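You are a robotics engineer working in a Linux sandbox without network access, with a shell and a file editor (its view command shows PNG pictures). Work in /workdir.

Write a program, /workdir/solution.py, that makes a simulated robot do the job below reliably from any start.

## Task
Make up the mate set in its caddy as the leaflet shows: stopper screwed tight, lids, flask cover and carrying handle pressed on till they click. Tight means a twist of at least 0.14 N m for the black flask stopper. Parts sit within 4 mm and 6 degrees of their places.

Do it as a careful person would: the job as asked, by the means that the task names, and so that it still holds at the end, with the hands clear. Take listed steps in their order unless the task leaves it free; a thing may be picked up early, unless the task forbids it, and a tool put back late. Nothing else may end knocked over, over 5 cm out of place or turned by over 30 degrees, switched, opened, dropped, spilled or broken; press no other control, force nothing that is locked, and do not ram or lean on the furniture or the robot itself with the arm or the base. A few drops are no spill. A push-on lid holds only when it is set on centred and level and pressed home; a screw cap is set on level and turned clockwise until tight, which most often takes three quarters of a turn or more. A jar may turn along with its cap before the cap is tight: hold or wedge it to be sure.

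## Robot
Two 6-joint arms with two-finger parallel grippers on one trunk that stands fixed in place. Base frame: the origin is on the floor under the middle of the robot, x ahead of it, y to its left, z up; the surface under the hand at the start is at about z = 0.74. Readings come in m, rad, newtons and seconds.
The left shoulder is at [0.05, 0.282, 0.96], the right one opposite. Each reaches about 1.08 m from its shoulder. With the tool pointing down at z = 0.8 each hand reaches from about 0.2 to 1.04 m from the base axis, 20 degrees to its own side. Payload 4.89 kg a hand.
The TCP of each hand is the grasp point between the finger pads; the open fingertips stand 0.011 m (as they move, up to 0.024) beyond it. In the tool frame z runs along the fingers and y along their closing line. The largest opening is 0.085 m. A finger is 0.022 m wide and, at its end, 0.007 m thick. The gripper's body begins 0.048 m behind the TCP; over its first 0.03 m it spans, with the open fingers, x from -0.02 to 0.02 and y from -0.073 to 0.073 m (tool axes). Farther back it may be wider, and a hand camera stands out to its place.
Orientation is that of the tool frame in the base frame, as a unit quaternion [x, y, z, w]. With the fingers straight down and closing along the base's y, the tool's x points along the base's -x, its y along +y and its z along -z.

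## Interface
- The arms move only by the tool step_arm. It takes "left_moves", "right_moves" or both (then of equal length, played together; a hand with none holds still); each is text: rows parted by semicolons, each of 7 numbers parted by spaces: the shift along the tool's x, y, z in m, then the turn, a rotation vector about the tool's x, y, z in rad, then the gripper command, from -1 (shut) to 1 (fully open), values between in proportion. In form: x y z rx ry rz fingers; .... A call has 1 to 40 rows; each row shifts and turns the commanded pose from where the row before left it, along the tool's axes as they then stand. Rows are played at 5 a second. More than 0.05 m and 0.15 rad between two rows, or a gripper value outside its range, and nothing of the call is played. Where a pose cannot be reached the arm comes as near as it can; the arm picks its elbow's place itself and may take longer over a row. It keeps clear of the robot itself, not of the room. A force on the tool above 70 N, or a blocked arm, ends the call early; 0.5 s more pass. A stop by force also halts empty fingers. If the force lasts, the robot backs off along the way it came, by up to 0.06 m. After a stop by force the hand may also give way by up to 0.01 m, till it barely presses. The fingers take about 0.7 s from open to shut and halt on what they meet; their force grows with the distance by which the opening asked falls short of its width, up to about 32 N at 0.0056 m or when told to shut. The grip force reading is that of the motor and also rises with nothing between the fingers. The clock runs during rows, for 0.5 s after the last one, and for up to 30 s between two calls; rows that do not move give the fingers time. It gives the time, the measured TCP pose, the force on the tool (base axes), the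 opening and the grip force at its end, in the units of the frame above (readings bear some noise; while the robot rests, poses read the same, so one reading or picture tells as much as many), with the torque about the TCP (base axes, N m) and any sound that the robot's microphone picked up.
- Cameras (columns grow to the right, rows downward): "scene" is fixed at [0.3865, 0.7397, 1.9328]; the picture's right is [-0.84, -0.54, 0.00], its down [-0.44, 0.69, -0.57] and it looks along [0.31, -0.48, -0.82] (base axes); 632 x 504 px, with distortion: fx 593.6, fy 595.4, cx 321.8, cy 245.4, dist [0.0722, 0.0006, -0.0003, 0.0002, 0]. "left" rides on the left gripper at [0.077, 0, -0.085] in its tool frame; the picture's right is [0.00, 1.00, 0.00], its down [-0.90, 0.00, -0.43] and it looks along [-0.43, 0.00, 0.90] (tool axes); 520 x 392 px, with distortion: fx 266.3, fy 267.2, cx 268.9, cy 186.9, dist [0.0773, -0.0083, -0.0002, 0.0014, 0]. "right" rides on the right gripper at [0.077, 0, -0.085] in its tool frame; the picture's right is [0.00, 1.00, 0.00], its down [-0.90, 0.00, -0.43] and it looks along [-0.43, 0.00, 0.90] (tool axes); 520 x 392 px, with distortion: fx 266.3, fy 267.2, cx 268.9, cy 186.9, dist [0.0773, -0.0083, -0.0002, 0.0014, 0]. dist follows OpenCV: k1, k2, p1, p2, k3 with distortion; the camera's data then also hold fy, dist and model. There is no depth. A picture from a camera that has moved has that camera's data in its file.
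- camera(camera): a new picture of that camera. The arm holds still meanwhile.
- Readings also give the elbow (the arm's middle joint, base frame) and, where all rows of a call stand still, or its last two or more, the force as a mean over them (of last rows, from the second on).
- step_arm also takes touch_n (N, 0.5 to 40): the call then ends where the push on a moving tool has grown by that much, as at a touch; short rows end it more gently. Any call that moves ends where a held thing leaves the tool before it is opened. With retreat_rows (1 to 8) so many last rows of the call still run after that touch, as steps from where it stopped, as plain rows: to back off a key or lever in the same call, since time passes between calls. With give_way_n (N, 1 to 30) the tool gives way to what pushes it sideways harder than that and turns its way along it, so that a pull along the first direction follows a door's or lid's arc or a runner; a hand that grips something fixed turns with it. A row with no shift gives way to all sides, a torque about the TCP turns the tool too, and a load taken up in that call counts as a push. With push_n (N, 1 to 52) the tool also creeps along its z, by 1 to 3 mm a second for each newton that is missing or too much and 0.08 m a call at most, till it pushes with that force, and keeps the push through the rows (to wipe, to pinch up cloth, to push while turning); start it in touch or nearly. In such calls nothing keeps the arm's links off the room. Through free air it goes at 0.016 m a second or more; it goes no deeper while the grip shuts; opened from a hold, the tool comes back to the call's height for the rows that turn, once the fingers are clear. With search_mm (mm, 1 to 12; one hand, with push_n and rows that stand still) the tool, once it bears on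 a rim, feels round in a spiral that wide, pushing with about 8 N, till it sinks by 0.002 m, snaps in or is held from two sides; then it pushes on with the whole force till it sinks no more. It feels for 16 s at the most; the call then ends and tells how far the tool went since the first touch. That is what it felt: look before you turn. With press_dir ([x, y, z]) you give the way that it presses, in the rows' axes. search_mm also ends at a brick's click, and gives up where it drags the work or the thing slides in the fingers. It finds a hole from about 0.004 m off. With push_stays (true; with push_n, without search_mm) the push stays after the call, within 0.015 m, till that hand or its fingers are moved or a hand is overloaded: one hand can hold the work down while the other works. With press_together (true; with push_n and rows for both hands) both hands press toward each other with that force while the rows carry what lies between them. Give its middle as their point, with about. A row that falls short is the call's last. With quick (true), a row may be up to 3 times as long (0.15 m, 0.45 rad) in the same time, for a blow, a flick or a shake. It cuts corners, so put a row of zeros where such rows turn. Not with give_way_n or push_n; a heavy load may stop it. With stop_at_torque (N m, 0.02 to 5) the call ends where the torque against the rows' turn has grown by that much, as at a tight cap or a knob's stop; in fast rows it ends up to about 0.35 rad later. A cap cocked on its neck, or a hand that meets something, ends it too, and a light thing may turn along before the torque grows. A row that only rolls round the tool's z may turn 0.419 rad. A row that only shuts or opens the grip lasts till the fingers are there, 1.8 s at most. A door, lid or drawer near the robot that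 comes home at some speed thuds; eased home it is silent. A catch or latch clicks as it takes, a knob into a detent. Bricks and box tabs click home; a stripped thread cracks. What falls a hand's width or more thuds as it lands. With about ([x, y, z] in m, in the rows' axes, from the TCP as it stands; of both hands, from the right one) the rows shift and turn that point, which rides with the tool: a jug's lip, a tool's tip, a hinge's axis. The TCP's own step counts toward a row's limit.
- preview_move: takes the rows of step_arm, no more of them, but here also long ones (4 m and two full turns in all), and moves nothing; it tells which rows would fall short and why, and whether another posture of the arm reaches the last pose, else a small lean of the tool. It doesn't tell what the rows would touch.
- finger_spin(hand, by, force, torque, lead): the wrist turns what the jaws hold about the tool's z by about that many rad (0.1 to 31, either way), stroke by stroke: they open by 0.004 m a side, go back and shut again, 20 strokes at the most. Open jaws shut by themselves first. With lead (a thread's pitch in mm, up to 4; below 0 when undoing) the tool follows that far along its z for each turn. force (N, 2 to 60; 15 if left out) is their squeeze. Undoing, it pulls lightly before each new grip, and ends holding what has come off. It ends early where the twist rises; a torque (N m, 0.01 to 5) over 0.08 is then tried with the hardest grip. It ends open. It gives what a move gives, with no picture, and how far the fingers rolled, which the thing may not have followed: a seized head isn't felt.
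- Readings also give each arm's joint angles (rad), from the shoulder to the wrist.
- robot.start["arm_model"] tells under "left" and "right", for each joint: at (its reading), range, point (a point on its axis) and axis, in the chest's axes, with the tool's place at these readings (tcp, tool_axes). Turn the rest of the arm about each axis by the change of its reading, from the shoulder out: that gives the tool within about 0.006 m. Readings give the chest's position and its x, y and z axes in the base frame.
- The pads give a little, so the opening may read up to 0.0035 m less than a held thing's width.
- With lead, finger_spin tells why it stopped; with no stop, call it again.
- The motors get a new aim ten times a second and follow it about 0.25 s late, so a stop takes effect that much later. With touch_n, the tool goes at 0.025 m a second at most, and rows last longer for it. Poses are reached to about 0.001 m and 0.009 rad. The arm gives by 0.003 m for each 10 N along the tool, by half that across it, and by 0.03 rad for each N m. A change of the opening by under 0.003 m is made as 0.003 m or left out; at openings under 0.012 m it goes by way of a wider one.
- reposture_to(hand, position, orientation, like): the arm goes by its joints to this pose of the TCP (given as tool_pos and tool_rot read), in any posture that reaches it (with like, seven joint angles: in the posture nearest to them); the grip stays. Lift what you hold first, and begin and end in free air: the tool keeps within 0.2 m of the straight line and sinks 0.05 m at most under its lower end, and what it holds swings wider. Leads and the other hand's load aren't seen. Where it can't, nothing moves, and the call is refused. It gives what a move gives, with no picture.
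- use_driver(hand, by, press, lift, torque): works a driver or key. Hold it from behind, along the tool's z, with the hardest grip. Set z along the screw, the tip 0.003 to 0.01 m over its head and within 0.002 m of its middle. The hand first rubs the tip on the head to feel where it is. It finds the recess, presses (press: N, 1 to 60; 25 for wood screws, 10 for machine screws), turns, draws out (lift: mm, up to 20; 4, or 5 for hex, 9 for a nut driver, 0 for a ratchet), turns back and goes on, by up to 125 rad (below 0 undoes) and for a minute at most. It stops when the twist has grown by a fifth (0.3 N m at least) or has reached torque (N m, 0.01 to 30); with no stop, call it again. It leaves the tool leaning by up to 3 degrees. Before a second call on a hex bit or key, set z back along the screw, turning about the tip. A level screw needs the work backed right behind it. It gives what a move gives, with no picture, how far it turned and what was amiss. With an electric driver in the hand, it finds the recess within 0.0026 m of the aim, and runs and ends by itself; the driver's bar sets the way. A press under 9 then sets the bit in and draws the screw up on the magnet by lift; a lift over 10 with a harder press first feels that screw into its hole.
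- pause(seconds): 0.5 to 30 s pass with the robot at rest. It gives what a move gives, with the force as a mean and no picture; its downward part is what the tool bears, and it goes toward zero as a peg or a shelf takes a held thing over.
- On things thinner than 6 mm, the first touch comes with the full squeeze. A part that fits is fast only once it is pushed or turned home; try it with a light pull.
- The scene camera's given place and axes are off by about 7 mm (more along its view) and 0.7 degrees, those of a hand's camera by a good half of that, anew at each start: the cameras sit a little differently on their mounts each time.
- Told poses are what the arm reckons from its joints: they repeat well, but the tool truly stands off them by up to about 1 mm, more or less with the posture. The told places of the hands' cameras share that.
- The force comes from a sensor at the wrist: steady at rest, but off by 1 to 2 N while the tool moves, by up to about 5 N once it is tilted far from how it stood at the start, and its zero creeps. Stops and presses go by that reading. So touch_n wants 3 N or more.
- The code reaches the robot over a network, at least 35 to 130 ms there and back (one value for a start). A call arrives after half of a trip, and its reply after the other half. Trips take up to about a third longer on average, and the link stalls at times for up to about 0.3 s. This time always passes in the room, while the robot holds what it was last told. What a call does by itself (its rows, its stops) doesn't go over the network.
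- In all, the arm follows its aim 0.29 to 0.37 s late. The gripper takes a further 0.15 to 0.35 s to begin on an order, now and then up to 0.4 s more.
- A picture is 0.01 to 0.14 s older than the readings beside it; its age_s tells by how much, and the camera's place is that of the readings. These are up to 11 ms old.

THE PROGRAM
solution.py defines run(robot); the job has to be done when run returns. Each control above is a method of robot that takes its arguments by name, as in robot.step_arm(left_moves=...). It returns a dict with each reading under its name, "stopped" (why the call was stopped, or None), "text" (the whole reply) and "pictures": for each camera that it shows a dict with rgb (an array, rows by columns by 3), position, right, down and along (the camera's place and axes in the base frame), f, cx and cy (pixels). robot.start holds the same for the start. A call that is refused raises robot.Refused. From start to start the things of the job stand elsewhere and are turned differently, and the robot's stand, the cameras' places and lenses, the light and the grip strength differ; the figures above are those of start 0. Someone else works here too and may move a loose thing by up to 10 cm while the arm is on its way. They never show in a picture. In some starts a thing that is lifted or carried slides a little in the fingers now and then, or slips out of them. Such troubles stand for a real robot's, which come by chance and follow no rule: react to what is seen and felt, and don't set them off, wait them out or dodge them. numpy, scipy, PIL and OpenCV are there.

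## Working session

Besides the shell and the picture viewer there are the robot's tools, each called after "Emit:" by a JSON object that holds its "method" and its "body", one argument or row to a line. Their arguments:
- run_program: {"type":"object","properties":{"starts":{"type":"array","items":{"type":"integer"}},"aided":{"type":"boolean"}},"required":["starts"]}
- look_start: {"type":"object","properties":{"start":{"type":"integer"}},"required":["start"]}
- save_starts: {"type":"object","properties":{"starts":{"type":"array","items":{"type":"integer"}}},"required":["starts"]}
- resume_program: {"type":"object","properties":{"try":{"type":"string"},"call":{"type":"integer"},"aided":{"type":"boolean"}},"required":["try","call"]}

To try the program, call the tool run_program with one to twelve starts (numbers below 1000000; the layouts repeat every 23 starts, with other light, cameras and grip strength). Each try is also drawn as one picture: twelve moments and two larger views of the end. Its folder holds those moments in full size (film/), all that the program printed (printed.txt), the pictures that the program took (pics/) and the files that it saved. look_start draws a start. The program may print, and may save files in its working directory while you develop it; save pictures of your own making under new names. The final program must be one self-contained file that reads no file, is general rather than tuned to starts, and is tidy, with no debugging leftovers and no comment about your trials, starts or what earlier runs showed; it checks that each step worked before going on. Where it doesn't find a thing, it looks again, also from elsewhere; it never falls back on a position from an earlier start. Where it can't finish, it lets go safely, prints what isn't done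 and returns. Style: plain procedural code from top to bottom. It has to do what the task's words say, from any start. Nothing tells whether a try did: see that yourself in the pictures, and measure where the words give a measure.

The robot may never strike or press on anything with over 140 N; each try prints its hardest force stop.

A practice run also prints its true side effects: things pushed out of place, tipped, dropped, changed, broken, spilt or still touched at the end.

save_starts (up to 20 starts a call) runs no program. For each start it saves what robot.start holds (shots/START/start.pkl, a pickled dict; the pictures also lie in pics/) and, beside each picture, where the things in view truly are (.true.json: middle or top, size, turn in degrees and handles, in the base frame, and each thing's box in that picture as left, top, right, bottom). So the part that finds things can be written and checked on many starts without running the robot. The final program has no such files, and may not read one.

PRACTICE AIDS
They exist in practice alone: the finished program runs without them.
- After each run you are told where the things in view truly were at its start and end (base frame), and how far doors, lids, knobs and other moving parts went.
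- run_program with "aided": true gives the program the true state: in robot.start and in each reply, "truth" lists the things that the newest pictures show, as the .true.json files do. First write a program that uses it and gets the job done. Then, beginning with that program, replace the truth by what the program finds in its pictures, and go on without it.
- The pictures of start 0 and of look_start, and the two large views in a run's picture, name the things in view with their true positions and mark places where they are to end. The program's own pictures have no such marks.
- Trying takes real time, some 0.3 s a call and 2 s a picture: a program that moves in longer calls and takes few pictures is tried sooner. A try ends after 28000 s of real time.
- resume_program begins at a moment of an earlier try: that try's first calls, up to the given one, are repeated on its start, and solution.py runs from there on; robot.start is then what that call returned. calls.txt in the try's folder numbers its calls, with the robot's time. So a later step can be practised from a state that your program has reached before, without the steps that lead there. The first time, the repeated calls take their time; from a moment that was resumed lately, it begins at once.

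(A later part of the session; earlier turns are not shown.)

```bash
cd /workdir/dev; cat p4_arm.py p7_track.py
```

```text
# ---------------------------------------------------------------- the arms: what they reach and what they would touch

UPPER_ARM, FOREARM, SIDESTEP, WRIST, HAND = 0.425, 0.392, 0.134, 0.1, 0.242
LOWEST = np.array([-2.9, -1.6, 0.22, -1.1, 0.45, -2.92])
HIGHEST = np.array([2.9, 1.9, 2.7, 4.7, 2.7, 2.92])
WIDEST = 0.085
CAMERA = pose([0.077, 0, -0.085]) @ turn(-Y * 0.445) @ turn(Z * np.pi / 2)
HANDS = ('left', 'right')

arms = {}       # hand: its pose, opening, forces, camera mount and what it holds
world = {}      # name: pose of every thing that is known to rest somewhere


def other(hand):
    return HANDS[hand == 'left']


def dot(a, b):
    return (a * b).sum(-1)


def facing(at, yaw, lean=0.0):
    """The tool pose with the fingers down, leaning the way that the camera looks."""
    return pose(at) @ turn(Z * yaw) @ turn(Y * (np.pi - lean))


def arm_plane(bearing):
    ahead = np.stack([np.cos(bearing), np.sin(bearing), np.zeros_like(bearing)], -1)
    return ahead, np.cross(Z, ahead)


def joints(hand, poses):
    """The joint angles for a stack of tool poses."""
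    side, along = arms[hand]['side'], poses[..., :3, 2]
    wrist = poses[..., :3, 3] - along * HAND - arms[hand]['base']
    out = np.maximum(np.hypot(wrist[..., 0], wrist[..., 1]), SIDESTEP)
    bearing = np.arctan2(wrist[..., 1], wrist[..., 0]) + side * np.arcsin(SIDESTEP / out)
    ahead, left = arm_plane(bearing)
    link = np.cross(along, left)
    link /= np.linalg.norm(link, axis=-1, keepdims=True) + 1e-12
    u, v = dot(wrist - link * WRIST, ahead), (wrist - link * WRIST)[..., 2]
    elbow = np.arccos(np.clip((u * u + v * v - UPPER_ARM ** 2 - FOREARM ** 2) / (2 * UPPER_ARM * FOREARM), -1, 1))
    shoulder = np.arctan2(u, v) - np.arctan2(FOREARM * np.sin(elbow), UPPER_ARM + FOREARM * np.cos(elbow))
    pitch = shoulder + elbow + np.arctan2(link[..., 2], dot(link, ahead))
    yaw = np.arccos(np.clip(-side * dot(along, left), -1, 1))
    roll = -side * np.arctan2(dot(poses[..., :3, 1], link), -dot(poses[..., :3, 0], link))
    return np.stack([-side * bearing, shoulder, elbow, pitch, yaw, roll], -1)


def reaches(hand, poses, slack=0):
    """Whether the arm takes those poses within its joints' ranges, with its wrist clear of the robot's body."""
    q = joints(hand, poses)
    out = UPPER_ARM * np.sin(q[..., 1]) + FOREARM * np.sin(q[..., 1] + q[..., 2])
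    return ((q > LOWEST - slack) & (q < HIGHEST + slack)).all(-1) & (out > 0.215 - 0.1 * slack)


def skeleton(hand, q):
    """For a stack of joint angles: the corners of the arm from the shoulder to the wrist, and the tool poses."""
    side, base = arms[hand]['side'], arms[hand]['base']
    ahead, left = arm_plane(-side * q[:, 0])
    shoulder, elbow, pitch, yaw, roll = (q[:, k, None] for k in range(1, 6))
    inward = -side * left * SIDESTEP
    bend = base + UPPER_ARM * (np.sin(shoulder) * ahead + np.cos(shoulder) * Z)
    end = bend + FOREARM * (np.sin(shoulder + elbow) * ahead + np.cos(shoulder + elbow) * Z)
    link = np.cos(pitch - shoulder - elbow) * ahead + np.sin(pitch - shoulder - elbow) * Z
    wrist = end + inward + link * WRIST
    along = np.sin(yaw) * np.cross(left, link) - side * np.cos(yaw) * left
    x = -np.cos(roll) * link + side * np.sin(roll) * np.cross(along, link)
    poses = np.tile(np.eye(4), (len(q), 1, 1))
    poses[:, :3] = np.stack([x, np.cross(along, x), along, wrist + along * HAND], -1)
    corners = [base + inward, bend + inward, bend, end, end + inward * 0.05, end + inward - link * 0.025, wrist,
               wrist - along * 0.025, wrist + along * 0.09]
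    return np.stack(corners, 1), poses


def fingertip(width):
    """How far the fingertips stand beyond the TCP."""
    return np.sqrt(0.0575 ** 2 - (width / 2 - 0.0057) ** 2) - 0.033


def gripper_balls(width):
    """Balls (x, y, z, radius) that cover the gripper and its camera."""
    tip, half = fingertip(width) / MM, width / 2 / MM
    finger = [(x, half + 3.5, tip - z, 3.5) for x in (-7.5, -2.5, 2.5, 7.5) for z in (3.5, 9, 15)]
    finger += [(x, half + y, tip, 0) for x in (-11, 11) for y in (0, 7)]
    finger += [(x, half + 7, tip - z, 7) for x in (-6, 6) for z in (16, 24, 32, 40)]
    for x in (-9, 9):
        finger += [(x, half + y, tip - 49, 12) for y in (9, 20)]
        finger += [(x, 13 + (half - 5.5) * k, -77 + (tip + 33) * k, 11) for k in (0.3, 0.65)]
        finger += [(x, 62 + (half - 37) * k, -88 + (tip + 37) * k, 14) for k in (0, 0.35, 0.7)]
    finger += [(x, 24, -84, 21) for x in (-12, 12)]
    finger += [(-45, 7, -z, 15.5) for z in (93, 113)]
    body = [(0, 0, -z, 43) for z in (106, 125, 145)] + [(83, 0, -97, 26), (52, 0, -118, 20)]
    return np.vstack([finger, np.array(finger) * [1, -1, 1, 1], body]) * MM


def arm_balls(hand, poses, width, load):
    """Middles (pose, ball, 3) and radii of the balls that cover an arm, its gripper and the points of its load."""
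    corners = skeleton(hand, joints(hand, poses))[0]
    links = [corners[:, k, None] + (corners[:, k + 1] - corners[:, k])[:, None] * np.linspace(0, 1, count)[:, None]
             for k, count in enumerate((8, 3, 13, 1, 6, 5, 1, 5))]
    balls = gripper_balls(width)
    if load is not None:
        balls = np.vstack([balls, np.c_[load, np.zeros(len(load))]])
    middles = np.concatenate(links + [balls[:, :3] @ poses[:, :3, :3].transpose(0, 2, 1) + poses[:, None, :3, 3]], 1)
    return middles, np.r_[np.full(11, 0.07), np.full(14, 0.065), np.full(17, 0.042), balls[:, 3]]


def load_of(hand):
    """Points on what the hand holds, in the tool's axes."""
    arm = arms[hand]
    return apply(arm['hold'], MODELS[arm['held']]['hull'][::3]) if arm['held'] else None


def gap_to_things(middles, radii, things):
    """The least distance, up to 0.04 m, of each set of balls from the things (name: pose)."""
    points, sizes = middles.reshape(-1, 3), np.tile(radii, len(middles))
    gaps = np.full(len(points), 0.04)
    for name, T in things.items():
        m = MODELS[name]
        low, high = apply(T, m['hull']).min(0) - 0.04, apply(T, m['hull']).max(0) + 0.04
        near = np.flatnonzero((points[:, 2] - sizes < high[2]) & (points[:, 1] + sizes > low[1]))
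        near = near[((points[near] + sizes[near, None] > low) & (points[near] - sizes[near, None] < high)).all(1)]
        if len(near):
            gaps[near] = np.minimum(gaps[near], distance(m, apply(inverse(T), points[near])) - sizes[near])
    return gaps.reshape(len(middles), -1).min(1)


def gap_to_arm(middles, radii, hand, at, width):
    """The least distance, up to 0.06 m, of each set of balls from an arm whose tool stands at that pose.

    The upper arms are given a wider berth.
    """
    gaps = np.full(len(middles), 0.06)
    theirs, sizes = arm_balls(hand, at[None], width, load_of(hand))
    radii, sizes = (values + 0.025 * (values >= 0.07) for values in (radii, sizes))
    for middle, size in zip(theirs[0], sizes):
        if size > 0.006 and np.abs(middles[..., 1] - middle[1]).min() < 0.2:
            gaps = np.minimum(gaps, (np.linalg.norm(middles - middle, axis=2) - radii - size).min(1))
    return gaps


def clearance(hand, poses, width, load=None, things=None, slack=0):
    """The least distance of the arm from the things, or from the room and the other arm; -1 where it cannot reach."""
    gaps = np.full(len(poses), -1.0)
    within = np.flatnonzero(reaches(hand, poses, slack))
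    if len(within):
        middles, radii = arm_balls(hand, poses[within], width, load)
        gaps[within] = gap_to_things(middles, radii, world if things is None else things)
        if things is None:
            partner = arms[other(hand)]
            apart = gap_to_arm(middles, radii, other(hand), partner['at'], partner['width'])
            gaps[within] = np.minimum(gaps[within], apart - 0.01)
    return gaps


# ---------------------------------------------------------------- moving

def note_readings(reply, hands):
    for hand in hands:
        arm = arms[hand]
        arm['told'] = pose(reply[hand + '_tool_pos'], Rotation.from_quat(reply[hand + '_tool_rot']).as_matrix())
        arm['at'] = pose(arm['offset']) @ arm['told']
        arm['width'] = min(reply[hand + '_gripper_width'], WIDEST)
        arm['force'], arm['twist'] = np.array(reply[hand + '_force']), reply[hand + '_moment'][2]
        arm['clicked'] = arm['clicked'] or any(sound in str(reply.get('heard')) for sound in ('snap', 'click'))
    return reply


def play(robot, hand, steps, **options):
    """Plays steps (shift and turn in the tool's axes) with the fingers as they were last told.

    Where the arm followed, its pose is reckoned from the steps, so that the noise of the readings does not add up.
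    """
    arm = arms[hand]
    for first in range(0, len(steps), 40):
        rows, aim = steps[first:first + 40], functools.reduce(np.matmul, map(nudge, steps[first:first + 40]), arm['at'])
        text = '; '.join(' '.join('%.6f' % v for v in [*row, arm['grip']]) for row in rows)
        reply = note_readings(robot.step_arm(**{hand + '_moves': text}, **options), [hand])
        if arm['held'] and (arm['width'] < 0.003 or 'left the tool' in str(reply['stopped'])):
            raise Trouble('the %s slipped out of the fingers' % arm['held'])
        if reply['stopped']:
            break
        if 'push_n' not in options and (np.abs(difference(aim, arm['at'])) < [0.002] * 3 + [0.02] * 3).all():
            arm['at'] = aim
    return reply


def steps_along(poses):
    return [difference(A, B) for A, B in zip(poses, poses[1:])]


def straight(A, B, step=0.04):
    """Poses on the straight way from A to B."""
    six = difference(A, B)
    count = int(max(np.linalg.norm(six[:3]) / step, np.linalg.norm(six[3:]) / 0.12)) + 1
    return np.array([A @ nudge(six * k) for k in np.linspace(0, 1, count + 1)])


def sweep(hand, A, B, step):
    """Poses on the way from A to B on which every joint turns evenly."""
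    first, last = joints(hand, np.array([A, B]))
    for count in range(1, 200):
        poses = skeleton(hand, np.linspace(first, last, count + 1))[1]
        shifts = np.linalg.norm(np.diff(poses[:, :3, 3], axis=0), axis=1)
        turns = np.arccos(np.clip(((poses[1:, :3, :3] * poses[:-1, :3, :3]).sum((1, 2)) - 1) / 2, -1, 1))
        if shifts.max() < step and turns.max() < step * 3:
            break
    return poses


def raised(hand, T, height):
    """The pose straight above T, drawn in towards the shoulder where the arm is too short for that."""
    T = pose(Z * max(height - T[2, 3], 0)) @ T
    inward = unit((arms[hand]['base'] - T[:3, 3]) * [1, 1, 0])
    for _ in range(30):
        if joints(hand, T)[2] < LOWEST[2]:
            T = pose(inward * 0.01) @ T
    return T


def route(hand, goal, margin=0.02):
    """The corners of the lowest free way to the goal: up, across and down; and whether it is narrow. Or None.

    An empty hand that has far to go passes over the tallest of the loose things, wherever they may stand by now.
    """
    start, load = arms[hand]['at'], load_of(hand)
    gaps = functools.partial(clearance, hand, width=arms[hand]['width'], load=load, slack=0.045)
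    ends = np.minimum(gaps(np.array([start, goal])) - 0.002, margin)
    aloft = 0.94 if load is None and np.linalg.norm((goal - start)[:2, 3]) > 0.05 else 0
    for needed in (margin, 0.008, 0):
        for height in np.arange(max(min(start[2, 3], goal[2, 3]), aloft), 1.3, 0.03):
            up, down = raised(hand, start, height), raised(hand, goal, height)
            legs = (straight(start, up, 0.01), sweep(hand, up, down, 0.02), straight(down, goal, 0.01))
            if all(gaps(legs[k]).min() >= least for k, least in ((1, needed), (0, min(ends[0], needed)), (2, min(ends[1], needed)))):
                return start, up, down, goal, min(needed, *ends) < 0.008


def travel(robot, hand, goal):
    """Goes to the goal round everything that is known."""
    corners = route(hand, goal)
    if not corners:
        raise Trouble('there is no free way for the %s hand' % hand)
    start, up, down, goal, narrow = corners
    step = 0.035 if arms[hand]['held'] else 0.047
    rise, rests = (0.02, 2) if narrow else (step, 1)
    way = np.concatenate([straight(start, up, rise), [up] * rests, sweep(hand, up, down, step), [down] * rests,
                          straight(down, goal, rise), [goal]])
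    reply = play(robot, hand, steps_along(way))
    if reply['stopped'] or np.linalg.norm(arms[hand]['at'][:3, 3] - goal[:3, 3]) > 0.01:
        raise Trouble('the %s hand did not arrive: %s' % (hand, reply['stopped']))


def glide(robot, hand, goal, step=0.03, **options):
    """Goes straight to the goal; tells why it stopped short, if it did."""
    return play(robot, hand, steps_along(straight(arms[hand]['at'], goal, step)), **options)['stopped']


def set_fingers(robot, hand, width):
    arms[hand]['grip'] = float(np.clip(2 * width / WIDEST - 1, -1, 1))
    play(robot, hand, [np.zeros(6)] * 2)


# ---------------------------------------------------------------- keeping track of the room

SURVEYS = [   # for the left hand: x, y, yaw, lean and opening
    [(0.72, 0.33, 0, 0, 0.085), (0.84, 0.33, 0, 0.2, 0.085), (0.80, 0.42, 1.4, 0, 0.06), (0.78, 0.30, -1.57, 0, 0.03),
     (0.72, 0.05, -1.3, 0.1, 0.085), (0.78, 0.20, 2.4, 0, 0.085)],
    [(0.62, 0.45, 0.5, 0, 0.085), (0.80, 0.55, 0.5, 0.2, 0.085), (0.88, 0.40, -0.5, 0.3, 0.06), (0.88, 0.15, 0.6, 0.2, 0.03),
     (0.80, 0.05, -0.3, 0.2, 0.085), (0.64, 0.10, 0, 0, 0.085), (0.70, 0.30, -2.2, 0, 0.085)]]
RACKS = {'divider 1': ('left board', 10, -75), 'divider 2': ('left board', 55, -75), 'divider 3': ('left board', 100, -75),
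         'straw': ('left board', 110, 20), 'brush': ('left board', 110, 80), 'handle': ('right board', 0, -100)}
FIXTURES = ('left board', 'right board', 'leaflet')
LOOSE = ('caddy', 'handle', *DIVIDERS, 'straw', 'brush', 'flask', 'mate', 'green tin', 'red tin', 'green lid', 'red lid',
         'stopper', *POURERS, 'cover')
RESTING = np.array([0.006, 0.006, 0.0005, 0.02, 0.02, 0.05])
STANDING = np.array([0.006, 0.006, 0.0003, 0.0007, 0.0007, 0.05])
FIRM = np.array([0.0004, 0.0002, 0.0004, 0.003, 0.004, 0.003])
SLID = np.array([0.0002, 0.0002, 0.002, 0.003, 0.003, 0.003])
SWUNG = np.array([0.004, 0.0002, 0.002, 0.003, 0.06, 0.003])
WATCHED = np.array([0.003, 0.002, 0.003, 0.04, 0.04, 0.02])
NEAR, FAR = (3, 2, 2), (12, 8, 5, 3, 2)     # how many pixels off an edge is looked for, round by round
OWN_LOOK = [   # what may have become of a load: its slide along the fingers (mm), its play, the spans, and a handicap
    (0, FIRM, NEAR, 0), (2.5, SLID, NEAR, 0.14), (5, SLID, NEAR, 0.14), (8, SLID, NEAR, 0.14), (11, SLID, FAR, 0.16),
    (0, SWUNG, NEAR, 0.28), (0, SWUNG, FAR, 0.29), (6, SWUNG, FAR, 0.36)]
OTHERS_LOOK = [(0, WATCHED, NEAR, 0), (0, WATCHED, FAR, 0.03), (4, WATCHED, NEAR, 0.05), (8, WATCHED, FAR, 0.08)]

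packed = {}     # name: what it is packed on, and its place there
lost = {}       # name: where a part was when it slipped or went missing
done = set()    # the parts that are home and fast, and the caddy once it stands at its working place


def look(robot, hand):
    """Takes a picture with a hand's camera, whose place also tells the tool's pose more finely than the readings."""
    arm = arms[hand]
    view = arm['view'] = make_view(hand, robot.camera(camera=hand)['pictures'][hand])
    arm['offset'] = 0.7 * arm['offset'] + 0.3 * (view['tool'][:3, 3] - arm['told'][:3, 3])
    arm['at'] = view['tool']
    return view


def park(robot, hand):
    """Takes a hand out of the other's way; with a load it stays over the table."""
    goal = facing([table_edge() + 0.11 if arms[hand]['held'] else 0.5, 0.5 * arms[hand]['side'], 1.1], 0)
    while arms[hand]['held'] and goal[2, 3] < 1.25 and clearance(hand, goal[None], arms[hand]['width'], load_of(hand))[0] < 0.02:
        goal[2, 3] += 0.03
    if np.linalg.norm(arms[hand]['at'][:3, 3] - goal[:3, 3]) > 0.02:
        travel(robot, hand, goal)


def survey(robot, number):
    """Pictures of the whole table from each hand that is free."""
    views = []
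    for hand in HANDS:
        if not arms[hand]['held']:
            park(robot, other(hand))
            for x, y, yaw, lean, width in SURVEYS[number % 2]:
                goal = facing([x, 0.06 + y * arms[hand]['side'], 1.09], yaw * arms[hand]['side'], lean)
                if clearance(hand, goal[None], WIDEST)[0] > 0.01:
                    arms[hand]['grip'] = 2 * width / WIDEST - 1
                    travel(robot, hand, goal)
                    views.append(look(robot, hand))
    return views


def calibrate(views):
    """Corrects the camera mounts and the poses of all things together."""
    poses = {name: levelled(name, T) if name in LOOSE else T for name, T in world.items() if name in LOOSE + FIXTURES[:2]}
    priors = {name: (T, play_of(name, T)) for name, T in poses.items()}
    world.update(fit(views, priors, (5, 3, 2, 2), HANDS))


def play_of(name, T):
    """How far a thing that rests at that pose may be off."""
    return STANDING if name in packed or abs(T[2, 2]) > 1 - 1e-9 else RESTING


def bedded(name, T):
    """The nearest pose in which a thing rests on the ground alone, if it is that near to one; or None."""
    middle = apply(T, MODELS[name]['centre'])
    x, y, _ = (apply(T, MODELS[name]['hull']) - middle).T
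    rises = np.c_[np.ones(len(x)), y, -x]
    change = linprog([1, 0, 0], -rises, headroom(name, T), bounds=[(-0.01, 0.01), (-0.15, 0.15), (-0.15, 0.15)]).x
    if change is not None and np.abs(rises @ change).max() < 0.008:
        return pose(middle + Z * change[0]) @ turn(np.r_[change[1:], 0]) @ pose(-middle) @ T


def levelled(name, T):
    """The pose, made exact if the thing is packed or seems to stand or lie on level ground."""
    m = MODELS[name]
    if name in packed:
        seat = world[packed[name][0]] @ packed[name][1]
        return pose(np.r_[T[:2, 3], seat[2, 3]], seat[:3, :3]) if m['kind'] == 'round' else seat
    up = unit(T[2, :3] * (np.abs(T[2, :3]) > 0.12))
    lying = bedded(name, T) if name in RACKS and abs(up[2]) < 0.5 else None
    if lying is not None:
        return lying
    level = T @ pose(m['centre']) @ swing(up, T[2, :3]) @ pose(-m['centre'])
    points = apply(level, m['hull'])
    under = ground(points[points[:, 2] < points[:, 2].min() + 0.006])
    gap = points[:, 2].min() - under[0]
    return pose(-Z * gap) @ level if abs(up[2]) in (0, 1) and np.ptp(under) == 0 and abs(gap) < 0.006 else T


def usual_poses(name):
    """Where a thing would be in its rack, and in its seat."""
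    places = [(RACKS[name][0], (*RACKS[name][1:], 0))] if name in RACKS else []
    places += [STEPS[name][:2]] if name in STEPS and done else []
    return [world[host] @ pose(np.array(at) * MM) for host, at in places if host in world]


def missing():
    return [name for name in FIXTURES + LOOSE if name not in world and name not in [arm['held'] for arm in arms.values()]]


def find_missing(views, names):
    for name in missing():
        if name in names and search(name, views, usual_poses(name)) and name in LOOSE:
            world[name] = levelled(name, world[name])


def find_table(views):
    """Finds the table's edges, starting from the boards on it. What stands at its ends goes with it."""
    guesses = [world[board][:3, 3] - [0.213, 0.3125 * side, 0.011] for board, side in zip(FIXTURES, BOTH) if board in world]
    if guesses:
        T = pose([*np.mean(guesses, axis=0)[:2], world['table'][2, 3]])
        T = fit(views, {'table': (T, np.array([0.02, 0.02] + [1e-5] * 4))}, (18, 10, 5, 3))['table']
        world['table'] = world['tub and wall'] = world['chain'] = T


def learn_room(robot):
    """The first survey: finds the cameras' mounts and everything on the table."""
    world['table'] = world['unseen'] = pose([0.6, 0, 0.74])
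    for hand in HANDS:
        glide(robot, hand, raised(hand, arms[hand]['at'], 1.09))
    views = []
    for number in range(2):
        views += survey(robot, number)
        for hand in HANDS if number == 0 else ():
            find_mount(hand, [view for view in views if view['hand'] == hand][1:4])
        unseen = world.pop('unseen')
        for names in (FIXTURES + ('caddy',), FIXTURES + LOOSE):
            find_missing(views, names)
            calibrate(views)
        find_table(views)
        dev_report(views)  # DEV
        if not missing():
            return
        world['unseen'] = unseen
    del world['unseen']


def move_in_mind(name, T):
    """Notes a new pose of a thing, and with it that of everything that is packed on it."""
    change, world[name] = T @ inverse(world[name]), T
    for part in [part for part in packed if packed[part][0] == name]:
        move_in_mind(part, change @ world[part])


def fitted(name, views, T, play, spans, pivot=None):
    """The verdict on the pose near T that the views show, with that pose."""
    T = fit(views, {name: (T, play)}, spans, pivot=pivot)[name]
    verdict = judge(views, name, T)
    return dict(verdict, pose=T, merit=verdict['edges'] + verdict['weakest'])


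def borne_out(verdict):
    """Enough for a thing that is expected at that very place, even in shade."""
    return verdict['count'] > 7 and verdict['edges'] > 0.4 and verdict['edges'] + max(verdict['colour'], verdict['weakest'] - 0.2) > 0.88


def confirm(name, views):
    """Corrects a thing's pose from the views; tells whether it is still there. A far fit must beat a near one clearly."""
    T = levelled(name, world[name])
    near, far = (fitted(name, views, T, play_of(name, T), spans) for spans in (NEAR, FAR))
    best = far if far['merit'] > near['merit'] + 0.15 else near
    dev_verdict('far' if best is far else 'near', name, T, best['pose'], best)  # DEV
    if borne_out(best):
        move_in_mind(name, best['pose'])
    return borne_out(best)


def expect(name, views):
    if not confirm(name, views):
        raise Trouble('the %s is not where it should be' % name)


def confirm_load(hand, views):
    """Makes sure of the held thing, and corrects its pose in the fingers if it has slid or swung there."""
    arm, tool = arms[hand], arms[hand]['at']
    name, cases = arm['held'], OWN_LOOK if views[0]['hand'] == hand else OTHERS_LOOK
    trials = [fitted(name, views, tool @ pose(Z * slide * MM) @ arm['hold'], play, spans, tool) for slide, play, spans, _ in cases]
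    k = np.argmax([trial['merit'] - case[3] for trial, case in zip(trials, cases)])
    dev_verdict('load%d' % k, name, tool @ arm['hold'], trials[k]['pose'], trials[k], tool)  # DEV
    if not borne_out(trials[k]):
        raise Trouble('the %s does not sit in the fingers as it was taken' % name)
    if cases[k][1] is not FIRM:
        arm['hold'] = inverse(tool) @ trials[k]['pose']
    dev_held(hand, tool @ arm['hold'])  # DEV
    for view in views:
        view['loads'][name] = tool @ arm['hold']


def look_again(robot, number):
    """A new survey after a mishap: what is no longer where it was is looked for."""
    views = survey(robot, number)
    for name in [name for name in FIXTURES[:2] + LOOSE if name in world]:
        near = best_views(views, apply(world[name], MODELS[name]['centre']), 4)
        if name in packed:
            verdict, laden = judge(near, name, world[name]), name in [host for host, _ in packed.values()]
            dev_verdict('packed', name, world[name], world[name], verdict)  # DEV
            gone = verdict['edges'] < 0.37 if name in SLENDER else verdict['edges'] < 0.25 and verdict['colour'] < 0.4
            if verdict['count'] > 40 and gone and not laden:
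                del packed[name], world[name]
                done.discard(name)
        elif near and not confirm(name, near):
            lost.setdefault(name, apply(world[name], MODELS[name]['centre']))
            before = {part: world.pop(part) for part in [name] + (list(packed) if name == 'caddy' else [])}
            if name in FIXTURES + ('caddy',):
                now = world[name] if search(name, views) else before[name]
                world.update(before)
                move_in_mind(name, now)
    find_missing(views, FIXTURES + LOOSE)
    dev_report(views)  # DEV


def look_round(robot, hand, points, things):
    """Pictures of those points of the room, past the things, from up to three sides."""
    middle, views = (points.min(0) + points.max(0)) / 2, []
    reach = np.linalg.norm(points - middle, axis=1).max()
    tools = np.array([facing(middle, yaw, lean) @ pose(-Z * (back + reach))
                      for yaw in circle(12) for lean in (0, 0.35, 0.7, 1.05) for back in (0.09, 0.2)])
    set_fingers(robot, hand, WIDEST)
    tools = tools[clearance(hand, tools, WIDEST) > 0.025]
    shares = np.array([in_sight(taken_from(arms[hand]['view'], U), points, things).mean() for U in tools])
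    rays = (tools @ CAMERA)[:, :3, 3] - middle
    merits = shares ** 3 * rays[:, 2] / dot(rays, rays) ** 1.5
    rays /= np.linalg.norm(rays, axis=1, keepdims=True)
    while len(views) < 3 and merits.any():
        k = merits.argmax()
        if route(hand, tools[k]):
            travel(robot, hand, tools[k])
            views.append(look(robot, hand))
            merits *= np.minimum(np.linalg.norm(rays - rays[k], axis=1), 0.8)
        merits[k] = 0
    if not views:
        raise Trouble('there is no way to take a close look')
    return views


def close_views(robot, name, points):
    """Pictures of points at which a thing is expected, by the nearer hand."""
    hand = min(HANDS, key=lambda hand: np.linalg.norm(arms[hand]['base'] - points.mean(0)))
    park(robot, other(hand))
    return look_round(robot, hand, points, {known: T for known, T in world.items() if known != name})


def inspect(robot, name):
    """Looks closely at a thing, to tell how it stands or lies. If it is not clearly there, also where it was lost."""
    m, found, spans = MODELS[name], [], (9, 6, 3, 2, 2)
    if name in world:
        T = world[name]
        views = close_views(robot, name, apply(T, m['hull'][::4]))
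        found += findings(name, views, [T] + rough_poses(name, views, apply(T, patch_of(m).mean(0)))[:18], spans)
    if name in lost and not any(finding['edges'] > 0.5 and finding['weakest'] > 0.4 for finding in found):
        world.pop(name, None)
        place = np.r_[lost[name][:2], world['table'][2, 3] + 0.05]
        views = close_views(robot, name, np.array([place + compass(a) * out for a in circle(12) for out in (0.03, 0.08)]))
        found += findings(name, views, odd_poses(name, views, place)[:40], spans)
        log('hunt', [(round(f['evidence']), round(f['edges'], 2)) for f in found])  # DEV
    if not adopt_best(name, found):
        world.pop(name, None)
        raise Trouble('the %s is not to be seen' % name)
    world[name] = levelled(name, world[name])
    dev_verdict('inspect', name, world[name], world[name], judge(views, name, world[name]))  # DEV
    dev_rest(name)  # DEV
```

```bash
cd /workdir/dev; cat p8_plan.py p3_parts.py
```

```text
# ---------------------------------------------------------------- choosing grips

STANDOFF = 0.07     # the hand comes to a grip, and leaves it, from this far back along its fingers
LIFT = 0.06         # and lifts a thing off, and lowers it, from this high up
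WAY_IN = [(0, STANDOFF * k) for k in (0, 0.25, 0.55, 1)] + [(up, STANDOFF) for up in (0.025, 0.05, 0.08, 0.12)]
ENDWISE = pose(Z * 0.038) @ turn(X * np.pi / 2)
ACROSS = pose(Z * 0.033) @ turn(X * np.pi / 2)
ROUND_BAR = [pose(Z * 0.204) @ turn(X * a) @ pose(-Z * 0.204) for a in (-1.57, -1.2, -0.8, 0.8, 1.2, 1.57)]
GRIPS = {   # width; height on the axis that the pads hold, its distance from their tips and from their middle (mm); cost; axes
    'flask': [(55.2, 112, 16, 0, 0), (55.2, 85, 12, 0, 0.2), (55.2, 100, 6, 0, 0.5), (55.2, 50, 8, 0, 0.9)],
    'mate': [(56.4, 68, 16, 0, 0), (56.4, 70, 6, 4, 0.3), (55.2, 45, 8, 0, 0.6)],
    'stopper': [(40, 22, 6, 0, 0), (40, 21, 4, 5, 0.2), (40, 22, 10, 0, 0.3), (40, 17, 4, -4, 0.6)],
    'cover': [(55.2, 24, 15, 0, 0), (55.2, 26, 6, 4, 0.3), (55.2, 14, 5, 4, 0.8)],
    'straw': [(6.6, 132, 14, 0, 0), (6.6, 128, 3, -7, 0.5), (6.6, 78, 3, 0, 0.6), (6.6, 70, 1, 8, 0.9)],
    'brush': [(11.6, 105, 14, 0, 0), (11.6, 112, 3, -7, 0.5), (11.6, 95, 4, 0, 0.6), (11.6, 80, 1, 8, 0.9)],
    'handle': [(19.8, 204, 13, 0, 0), (19.8, 204, 7, 0, 0.3), *[(19.8, 204, 6, 0, 1, site) for site in ROUND_BAR],
               *[(7.8, 204, 4, 0, 2 + abs(x) * 10, pose(X * x) @ site) for x in (-0.11, -0.07, 0.07, 0.11) for site in ROUND_BAR[::5]]],
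    'caddy': [(9, 36, 12, 0, 0, flat(0, 0.0355 * s, 0, yaw)) for s in BOTH for yaw in (0, np.pi)],
    **dict.fromkeys(('green tin', 'red tin'), [(55.2, 56, 13, 0, 0), (55.2, 56, 6, 4, 0.3), (55.2, 40, 8, 0, 0.6),
                                               (55.2, 22, 5, 0, 0.9), (76, 10, 6, 0, 2.5, ENDWISE)]),
    **dict.fromkeys(('green lid', 'red lid'), [(56.8, 22, 14, 0, 0), (56.8, 24, 6, 4, 0.3), (56.8, 12, 5, 4, 0.8)]),
    **dict.fromkeys(DIVIDERS, [(68.6, 56, 12, 0, 0), (68.6, 57, 4, 5, 0.3), (68.6, 62, 1, -10, 0.6), (68.6, 30, 1, 10, 0.9),
                               (6, 54, 14, 0, 0.7, turn(Z * np.pi / 2)), (66, 8, 1, -10, 0.9, ACROSS)]),
    **dict.fromkeys(POURERS, [(17.6, 19, 6.5, 0, 0), (17.6, 18, 4, 6, 0.2), (48.8, 9.5, 4, 0, 0.8)])}

failed_grips = []


def grips_for(name, steepest):
    """Tool poses in a thing's axes, each with the width there and a cost, the cheapest first.

    Grips that cost 2 or more serve only to shift a thing. A kind of grip that has gone wrong twice costs more, and
    after that it is left out.
    """
    grips = []
    for (width, height, depth, aside, cost, *site), degrees in itertools.product(GRIPS[name], range(-150, 151, 5)):
        pitch, balls = np.radians(degrees), gripper_balls(width * MM)
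        pads = pose([-np.sign(pitch) * aside * MM, 0, depth * MM - fingertip(width * MM)])
        G = (site[0] if site else STILL) @ facing(Z * height * MM, 0, pitch) @ pads
        if angle(G[:3, 2], -Z) < np.radians(steepest + 1) and (cost < 1 or abs(degrees) <= 40) and (cost < 2 or steepest > 90):
            alike = sum(known == name and np.linalg.norm(G[:3, 3] - H[:3, 3]) < 0.012 and abs(G[2, 2] - H[2, 2]) < 0.1
                        for known, H in failed_grips)
            if alike < 3 and (distance(MODELS[name], apply(G, balls[:, :3])) - balls[:, 3]).min() > -0.0012:
                grips.append((G, width * MM, cost + abs(pitch) + 0.1 * (pitch > 0) + max(alike - 1, 0)))
    return sorted(grips, key=lambda grip: grip[2])


def twins(name, T):
    """The poses in which a thing looks the same as at T."""
    m = MODELS[name]
    flips = [STILL] + [pose(m['centre']) @ turn(X * np.pi) @ pose(-m['centre'])] * (m['kind'] == 'plate')
    return np.array([T @ F @ turn(Z * a) for F in flips for a in circle({'round': 96, 'caddy': 1}.get(m['kind'], 2))])


def ease_of(q):
    """How far the joints are from their limits."""
    return np.minimum(np.minimum(q - LOWEST, HIGHEST - q).min(-1), 0.5) - 0.05 * np.abs(q[..., 5])


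def least_room(hand, tools, shifts, width, things):
    """For each tool pose, the least room at those shifts (up, and back along the fingers) from it that the arm reaches."""
    if not len(tools):
        return np.zeros(0)
    poses = np.concatenate([pose(Z * up) @ tools @ pose(-Z * back) for up, back in shifts])
    room = np.where(reaches(hand, poses), clearance(hand, poses, width, None, things), 0.04)
    return room.reshape(len(shifts), -1).min(0)


def best_stance(hand, name, T, G, width):
    """How the hand best stands at grip G of a thing at T: its merit, the room it has, its pose and its opening."""
    tools = twins(name, T) @ G
    tools = tools[reaches(hand, tools) & reaches(hand, tools @ pose(-Z * STANDOFF)) & reaches(hand, pose(Z * LIFT) @ tools)]
    tools = tools[(tools @ CAMERA)[:, 2, 3] > world['table'][2, 3] + 0.02]
    tools = tools[::len(tools) // 25 + 1]
    others = {known: U for known, U in world.items() if known != name and not (name == 'caddy' and known in packed)}
    best, shut = (-1, -1, None, None), np.full(len(tools), 0.04)
    for shifts in ([(0, 0)], [(0.03, 0), (0.07, 0)], [(0.05, 0), (0.1, 0), (0.13, 0), (0.17, 0)]):
        shut = np.minimum(shut, least_room(hand, tools, shifts, width, others))
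        tools, shut = tools[shut > 0], shut[shut > 0]
    for spare in (0.024, 0.014, 0.007) if len(tools) else ():
        opening = min(width + spare, WIDEST)
        room = least_room(hand, tools, WAY_IN, opening, {**others, name: T})
        merit = np.minimum(room, 0.01) + 0.5 * np.minimum(shut, 0.01) + 0.004 * ease_of(joints(hand, tools))
        k = merit.argmax()
        if merit[k] > best[0]:
            best = (merit[k], min(room[k], shut[k]), tools[k], opening)
        if best[1] > 0.008:
            break
    return best


def plan_move(name, start, goals, steepest, useful=lambda goal: True):
    """The best way to take a thing at start and leave it at the first useful goal that can be served; or None."""
    grips = grips_for(name, steepest)
    taking = functools.lru_cache(None)(lambda k, hand: best_stance(hand, name, start, *grips[k][:2]))
    for goal in goals:
        best = None
        for (k, (G, width, cost)), hand in itertools.product(enumerate(grips), HANDS):
            if best and best['merit'] > 0.012 - 0.006 * cost:
                break
            take = taking(k, hand)
            leave = best_stance(hand, name, goal, G, width) if take[1] > 0.001 else take
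            merit = min(take[0], leave[0]) + 0.1 * max(take[0], leave[0]) - 0.006 * cost
            if min(take[1], leave[1]) > 0.001 and (not best or merit > best['merit']):
                best = dict(merit=merit, hand=hand, name=name, width=width, take=inverse(start) @ take[2], opening=take[3],
                            grip=G, goal=goal)
                best.update(leave=leave[2] @ inverse(G), parting=leave[3], room=(take[1], leave[1]))  # DEV
        if best and useful(goal):
            return best


def caddy_places(now):
    """Poses for the caddy at which the hands reach their parts' places; with room round it and off the edge at first."""
    m, places = MODELS['caddy'], []
    others = {name: T for name, T in world.items() if name not in ['table', 'caddy', *packed]}
    for x, y, k in np.ndindex(9, 31, 10):
        T = flat(table_edge() + 0.07 + 0.01 * x, 0.01 * y - 0.12, world['table'][2, 3], (k // 5 - 0.5) * np.pi + (k % 5 - 2) * 0.15)
        points = apply(T, m['edges'][::5, :3])
        far = max(np.linalg.norm(apply(T, [-X * end, X * end])[:, :2] - arms[hand]['base'][:2], axis=1).max()
                  for hand, end in zip(HANDS, (0.102, 0.07)))
        if points[:, 0].min() > table_edge() + 0.02 and far < 0.9:
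            cost = 3 * max(far - 0.86, 0) - min(T[0, 3], 0.74) + 0.01 * abs(k % 5 - 2) + 0.004 * abs(difference(now, T)[5])
            places.append((cost, T, points))
    gaps = gap_to_things(np.array([points for _, _, points in places]), np.zeros(len(places[0][2])), others)
    merits = [np.minimum(gap, 0.03) * 4 - cost for gap, (cost, _, _) in zip(gaps, places)]
    return [places[k][1] for k in np.argsort(merits)[::-1] if gaps[k] > 0.008][:8]


def free_poses(name, R, near, count):
    """Poses in which a thing, turned by R, rests on level ground within easy reach and with room round it; the best first."""
    m, places = MODELS[name], table_grid(0.015)
    right, left = sorted(world.get(board, STILL)[1, 3] for board in FIXTURES[:2])
    places = places[(places[:, 0] > table_edge() + 0.06) & (places[:, 0] < 0.95) & (places[:, 1] > right - 0.06) & (places[:, 1] < left + 0.1)]
    poses = settle(m, R, m['centre'], places)
    points = m['hull'][::len(m['hull']) // 60 + 1] @ R[:3, :3].T + poses[:, None, :3, 3]
    body = points if name != 'handle' else patch_of(m)[::9] @ R[:3, :3].T + poses[:, None, :3, 3]
    under = ground(np.concatenate([body + compass(a) * (0.008 + 0.022 * (name == 'handle')) for a in circle(4)], 1))
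    others = {known: T for known, T in world.items() if known not in (name, 'table')}
    marks = np.vstack([apply(T, MODELS[known]['hull']) for known, T in others.items()])
    marks = marks[marks[:, 2] > ground(marks) + 0.003]
    room = cKDTree(marks[:, :2]).query(points[..., :2])[0].min(1)
    out = np.min([np.linalg.norm(places[:, :2] - arm['base'][:2], axis=1) for arm in arms.values()], axis=0)
    merit = np.minimum(room, 0.06) - 0.04 * np.linalg.norm((places - near)[:, :2], axis=1) - np.maximum(out - 0.83, 0)
    merit[(np.ptp(under, axis=1) > 0) | (room < 0.01) | (points[..., 0].min(1) < table_edge() + 0.02)] = -np.inf
    found = []
    while len(found) < count and np.isfinite(merit.max()):
        found.append(poses[merit.argmax()])
        merit[np.linalg.norm(places - places[merit.argmax()], axis=1) < 0.06] = -np.inf
    return found


def resting_poses(name, now):
    """Poses in which a thing can be left: upright, or else lying, best with its top towards the robot; at need from 0.012 m up."""
    if name == 'caddy':
        return caddy_places(now)
    poses = [] if name in ('handle', *SLENDER) else free_poses(name, STILL, now[:3, 3], 6)
    for a in (0, -0.7, 0.7, -1.57, 1.57, -2.4, 2.4, np.pi):
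        R = turn(Z * (a - np.pi / 2)) @ turn(X * np.pi / 2) if name == 'handle' else turn(Z * a) @ turn(-Y * np.pi / 2)
        poses += free_poses(name, R, now[:3, 3], 6 if name == 'handle' else 4)
    return poses + [pose(Z * 0.012) @ T for T in poses if T[2, 2] < 0.5]


def plan_aside(name):
    return plan_move(name, world[name], resting_poses(name, world[name]), 150)


def plan_direct(name, start):
    """The move that takes a part from start straight to its place; or None."""
    goals = caddy_places(start) if name == 'caddy' else [seat_of(name)]
    for steepest in [45 if name == 'caddy' else STEPS[name][4]] + [90] * (name in RACKS):
        plan = plan_move(name, start, goals, steepest)
        if plan:
            return dict(plan, direct=True)


def plan_fetch(name):
    """The move that takes a part to its place, or else one that leaves it handier: best so that the next move gets on."""
    start = world[name]
    plan = plan_direct(name, start)
    if plan:
        return plan
    goals = resting_poses(name, start)
    upright = [T for T in goals if T[2, 2] > 0.5]

    def handy(T):
        return T[2, 2] > 0.5 or headroom(name, T).min() < 0.005 and (plan_move(name, T, upright, 90) or plan_direct(name, T))

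    return plan_move(name, start, goals, 150, handy) or plan_move(name, start, goals, 150)


def plan_clearing(name, planner):
    """A move that takes away a loose thing which keeps the planner from finding a move for a part; or None."""
    hull, lifted = apply(world[name], MODELS[name]['hull']), {}
    loose = [known for known in LOOSE[1:] if known in world and known != name and known not in packed]
    loose.sort(key=lambda known: distance(MODELS[known], apply(inverse(world[known]), hull)).min() + 0.15 * (known in RACKS))
    for known in loose:
        lifted[known] = world.pop(known)
        if planner(name):
            world.update(lifted)
            return plan_aside(known)
    world.update(lifted)


def boxed_in():
    """The parts that the hands could no longer fetch once those before them stand in the caddy."""
    before, found = dict(world), []
    for name in STEPS:
        if name in world and STEPS[name][0] in world:
            found += [] if name in RACKS or plan_fetch(name) else [name]
            world[name] = seat_of(name)
    world.update(before)
    return found


def plan_screwing():
    """Which hand holds the flask, its pose, and the poses through which the other hand can turn the stopper."""
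    flask, best = world['flask'], (0, None, None, None)
    tops = np.array([facing(flask[:3, 3] + Z * (0.147 + fingertip(0.04)), yaw) for yaw in circle(24)])
    others = {name: T for name, T in world.items() if name not in ('flask', 'stopper')}
    for helper in HANDS:
        worker = other(helper)
        turns = tops[np.argsort(-arms[worker]['side'] * joints(worker, tops)[:, 5])]
        free, balls = clearance(worker, turns, 0.056, None, others) > 0.008, arm_balls(worker, turns, 0.056, None)
        grips = [facing(Z * height, 0, lean) for height in (0.093, 0.1) for lean in (1.4, 1.3)]
        for tool in np.concatenate([twins('flask', flask)[::4] @ G for G in grips]) if free.any() else ():
            room = clearance(helper, tool @ np.array([pose(-Z * STANDOFF * k) for k in (0, 0.3, 0.6, 1.2)]), 0.075, None, world).min()
            if room > 0.003:
                apart = gap_to_arm(*balls, helper, tool, 0.055)
                clear = np.flatnonzero(free & (apart > 0.018))
                stroke = max(np.split(clear, np.flatnonzero(np.diff(clear) > 1) + 1), key=len)[1:16]
                merit = min(room, 0.008) + 0.0005 * len(stroke) + 0.004 * ease_of(joints(helper, tool)) + 0.3 * np.median(apart)
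                if len(stroke) > 4 and merit > best[0]:
                    best = (merit, helper, tool, turns[stroke])
    if not best[1]:
        raise Trouble('there is no way to hold the flask and turn its stopper')
    return best[1:]


# ---------------------------------------------------------------- the set and its surroundings

DIVIDERS = ('divider 1', 'divider 2', 'divider 3')
POURERS = ('pourer 1', 'pourer 2')
SLENDER = ('straw', 'brush')


def caddy_model():
    slots = (-68, 0, 68)
    walls = [box((-140.6, 140.6), (31 * s, 40 * s), (0, 46), 'brown') for s in BOTH]
    walls += [box((133 * s, 140.6 * s), (-40, 40), (0, 46), 'brown') for s in BOTH]
    tubes = [drum(3, 56, 10.6, 'dark', 'b', x=68 * s, y=-50) for s in BOTH]
    tubes += [drum(15, 46, 7.8, 'steel', 'b', x=147.8 * s) for s in BOTH]
    edges = [cage((-140.6, 140.6), (-39.8, 39.8), (0, 46)), frame((-133, 133), (-31, 31), 46)]
    edges += [ring([68 * s, -50, 56], 9.1) for s in BOTH] + [ring([147.8 * s, 0, 46], 5.6) for s in BOTH]
    edges += [line([x + 4.5 * k, 31.5 * s, 46], [x + 4.5 * k, 34.5 * s, 46], 1.5) for x in slots for k in BOTH for s in BOTH]
    return model(tubes, walls + [box((-133, 133), (-31, 31), (0, 8), 'brown')], edges, kind='caddy', size=0.04)


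def left_board_model():
    stands = [drum(0, 38, 11.5, 'pine', 'b', x=110, y=y) for y in (20, 80)] + [drum(0, 16, 17.2, 'pine', 'b', x=-90)]
    cleats = [box((x + 3.5 * s, x + 8.7 * s), (-89.5, -60.5), (0, 17), 'pine') for x in (10, 55, 100) for s in BOTH]
    return model(stands, [box((-139.6, 139.6), (-124.6, 124.6), (-11, 0), 'pine')] + cleats,
                 [frame((-139.6, 139.6), (-124.6, 124.6), 0)], kind='board', size=0.12)


def right_board_model():
    stands = [drum(0, 27, 8.8, 'pine', 'b', x=148 * s, y=-100) for s in BOTH]
    return model(stands, [box((-159.6, 159.6), (-119.7, 119.7), (-11, 0), 'pine')],
                 [frame((-159.6, 159.6), (-119.7, 119.7), 0)], kind='board', size=0.12)


def handle_model():
    rods = [rod([148 * s, 0, 0], [148 * s, 0, 190.5], 3.9, 'steel', 'a') for s in BOTH]
    rods += [rod([148 * s, 0, 190.5], [134.5 * s, 0, 204], 3.9, 'steel') for s in BOTH]
    rods += [rod([134.5 * s, 0, 204], [50 * s, 0, 204], 3.9, 'steel') for s in BOTH]
    rods += [rod([46 * s, 0, 204], [50 * s, 0, 204], 7.3, 'brown', 'b') for s in BOTH]
    return model(rods + [rod([-46, 0, 204], [46, 0, 204], 9.9, 'brown')], kind='arch', size=0.01)


def tin_model(colour):
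    return model([drum(0, 64.5, 27.6, colour, caps='a'), drum(64.5, 76, 25, 'steel', 'b')],
                 edges=[ring([0, 0, 76], 22.7)], kind='round', size=0.027, colour=colour)


def cap_model(radius, height, top, colour):
    return model([drum(0, height - 1.5, radius, colour, 'a'), drum(height - 1.5, height, top, colour, 'b', 'b')],
                 edges=[ring([0, 0, 0], radius - 2.6)], kind='round', size=0.02, colour=colour)


MODELS = {
    'table': model(boxes=[box((-8, 830), (-800, 600), (-50, 0))],
                   edges=[line([0, -500, 0], [0, 575, 0], 10), line([0, 575, 0], [300, 575, 0], 10)]),
    'unseen': model(boxes=[box((0, 830), (-1000, 1000), (0, 260))]),
    'tub and wall': model(boxes=[box((105, 465), (-800, -530), (0, 116)), box((-400, 830), (-900, -825), (0, 900)),
                                 box((535, 830), (-900, -765), (0, 900))]),
    'chain': model(boxes=[box((535, 830), (545, 575), (0, 900))]),
    'leaflet': model(boxes=[box((0, 2), (-210, 210), (0, 297), 'white'), box((2, 40), (-205, 205), (25, 290), 'white')],
                     edges=[cage((0, 0.1), (-210, 210), (0, 297), 10)], kind='leaflet', size=0.1, colour='white'),
    'left board': dict(left_board_model(), colour='pine'),
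    'right board': dict(right_board_model(), colour='pine'),
    'caddy': dict(caddy_model(), colour='brown'),
    'flask': model([drum(0, 128, 27.6, 'blue', caps='a'), drum(128, 142, 24.2, 'steel', 'b')],
                   edges=[ring([0, 0, 142], 15.7)], kind='round', size=0.027, colour='blue'),
    'green tin': tin_model('green'),
    'red tin': tin_model('red'),
    'mate': model([drum(0, 66, 27.6, 'brown', 'a', 'a'), drum(66, 80, 28.2, 'steel')],
                  edges=[ring([0, 0, 80], 23.7)], kind='round', size=0.027, colour='brown'),
    'stopper': model([drum(0, 13.3, 12.9, 'black', 'a', 'a'), drum(13.3, 26.7, 19.9, 'black', caps='a'),
                      drum(26.7, 29, 18.4, 'black', 'b', 'b')], kind='round', size=0.014, colour='black'),
    'green lid': cap_model(28.4, 36, 28.3, 'green'),
    'red lid': cap_model(28.4, 36, 28.3, 'red'),
    'cover': cap_model(27.6, 40, 26.6, 'steel'),
    'straw': model([drum(0, 3, 4, 'steel', 'a'), drum(3, 29, 6.4, 'steel', ''), drum(29, 150, 3.3, 'steel', 'b'),
                    drum(98, 106, 4.6, 'steel', '')], kind='round', size=0.005, colour='steel'),
    'brush': model([drum(0, 40, 6.7, 'white'), drum(40, 66, 1.4, 'steel', ''), drum(66, 124.5, 5.9, 'yellow')],
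                   kind='round', size=0.005, colour='yellow'),
    'handle': dict(handle_model(), colour='brown'),
}
MODELS.update(dict.fromkeys(DIVIDERS, model(
    boxes=[box((-3, 3), (-34.3, 34.3), (0, 66), 'brown')], edges=[cage((-3, 3), (-34.3, 34.3), (0, 66))],
    kind='plate', size=0.01, colour='brown')))
MODELS.update(dict.fromkeys(POURERS, model(
    [drum(0, 8, 20.2, 'white', 'a'), drum(8, 10.3, 24.4, 'white', 'b', 'b'), drum(10.3, 26, 8.8, 'white', 'b')],
    edges=[ring([0, 0, 26.3], 5.7)], kind='round', size=0.014, colour='white')))
```

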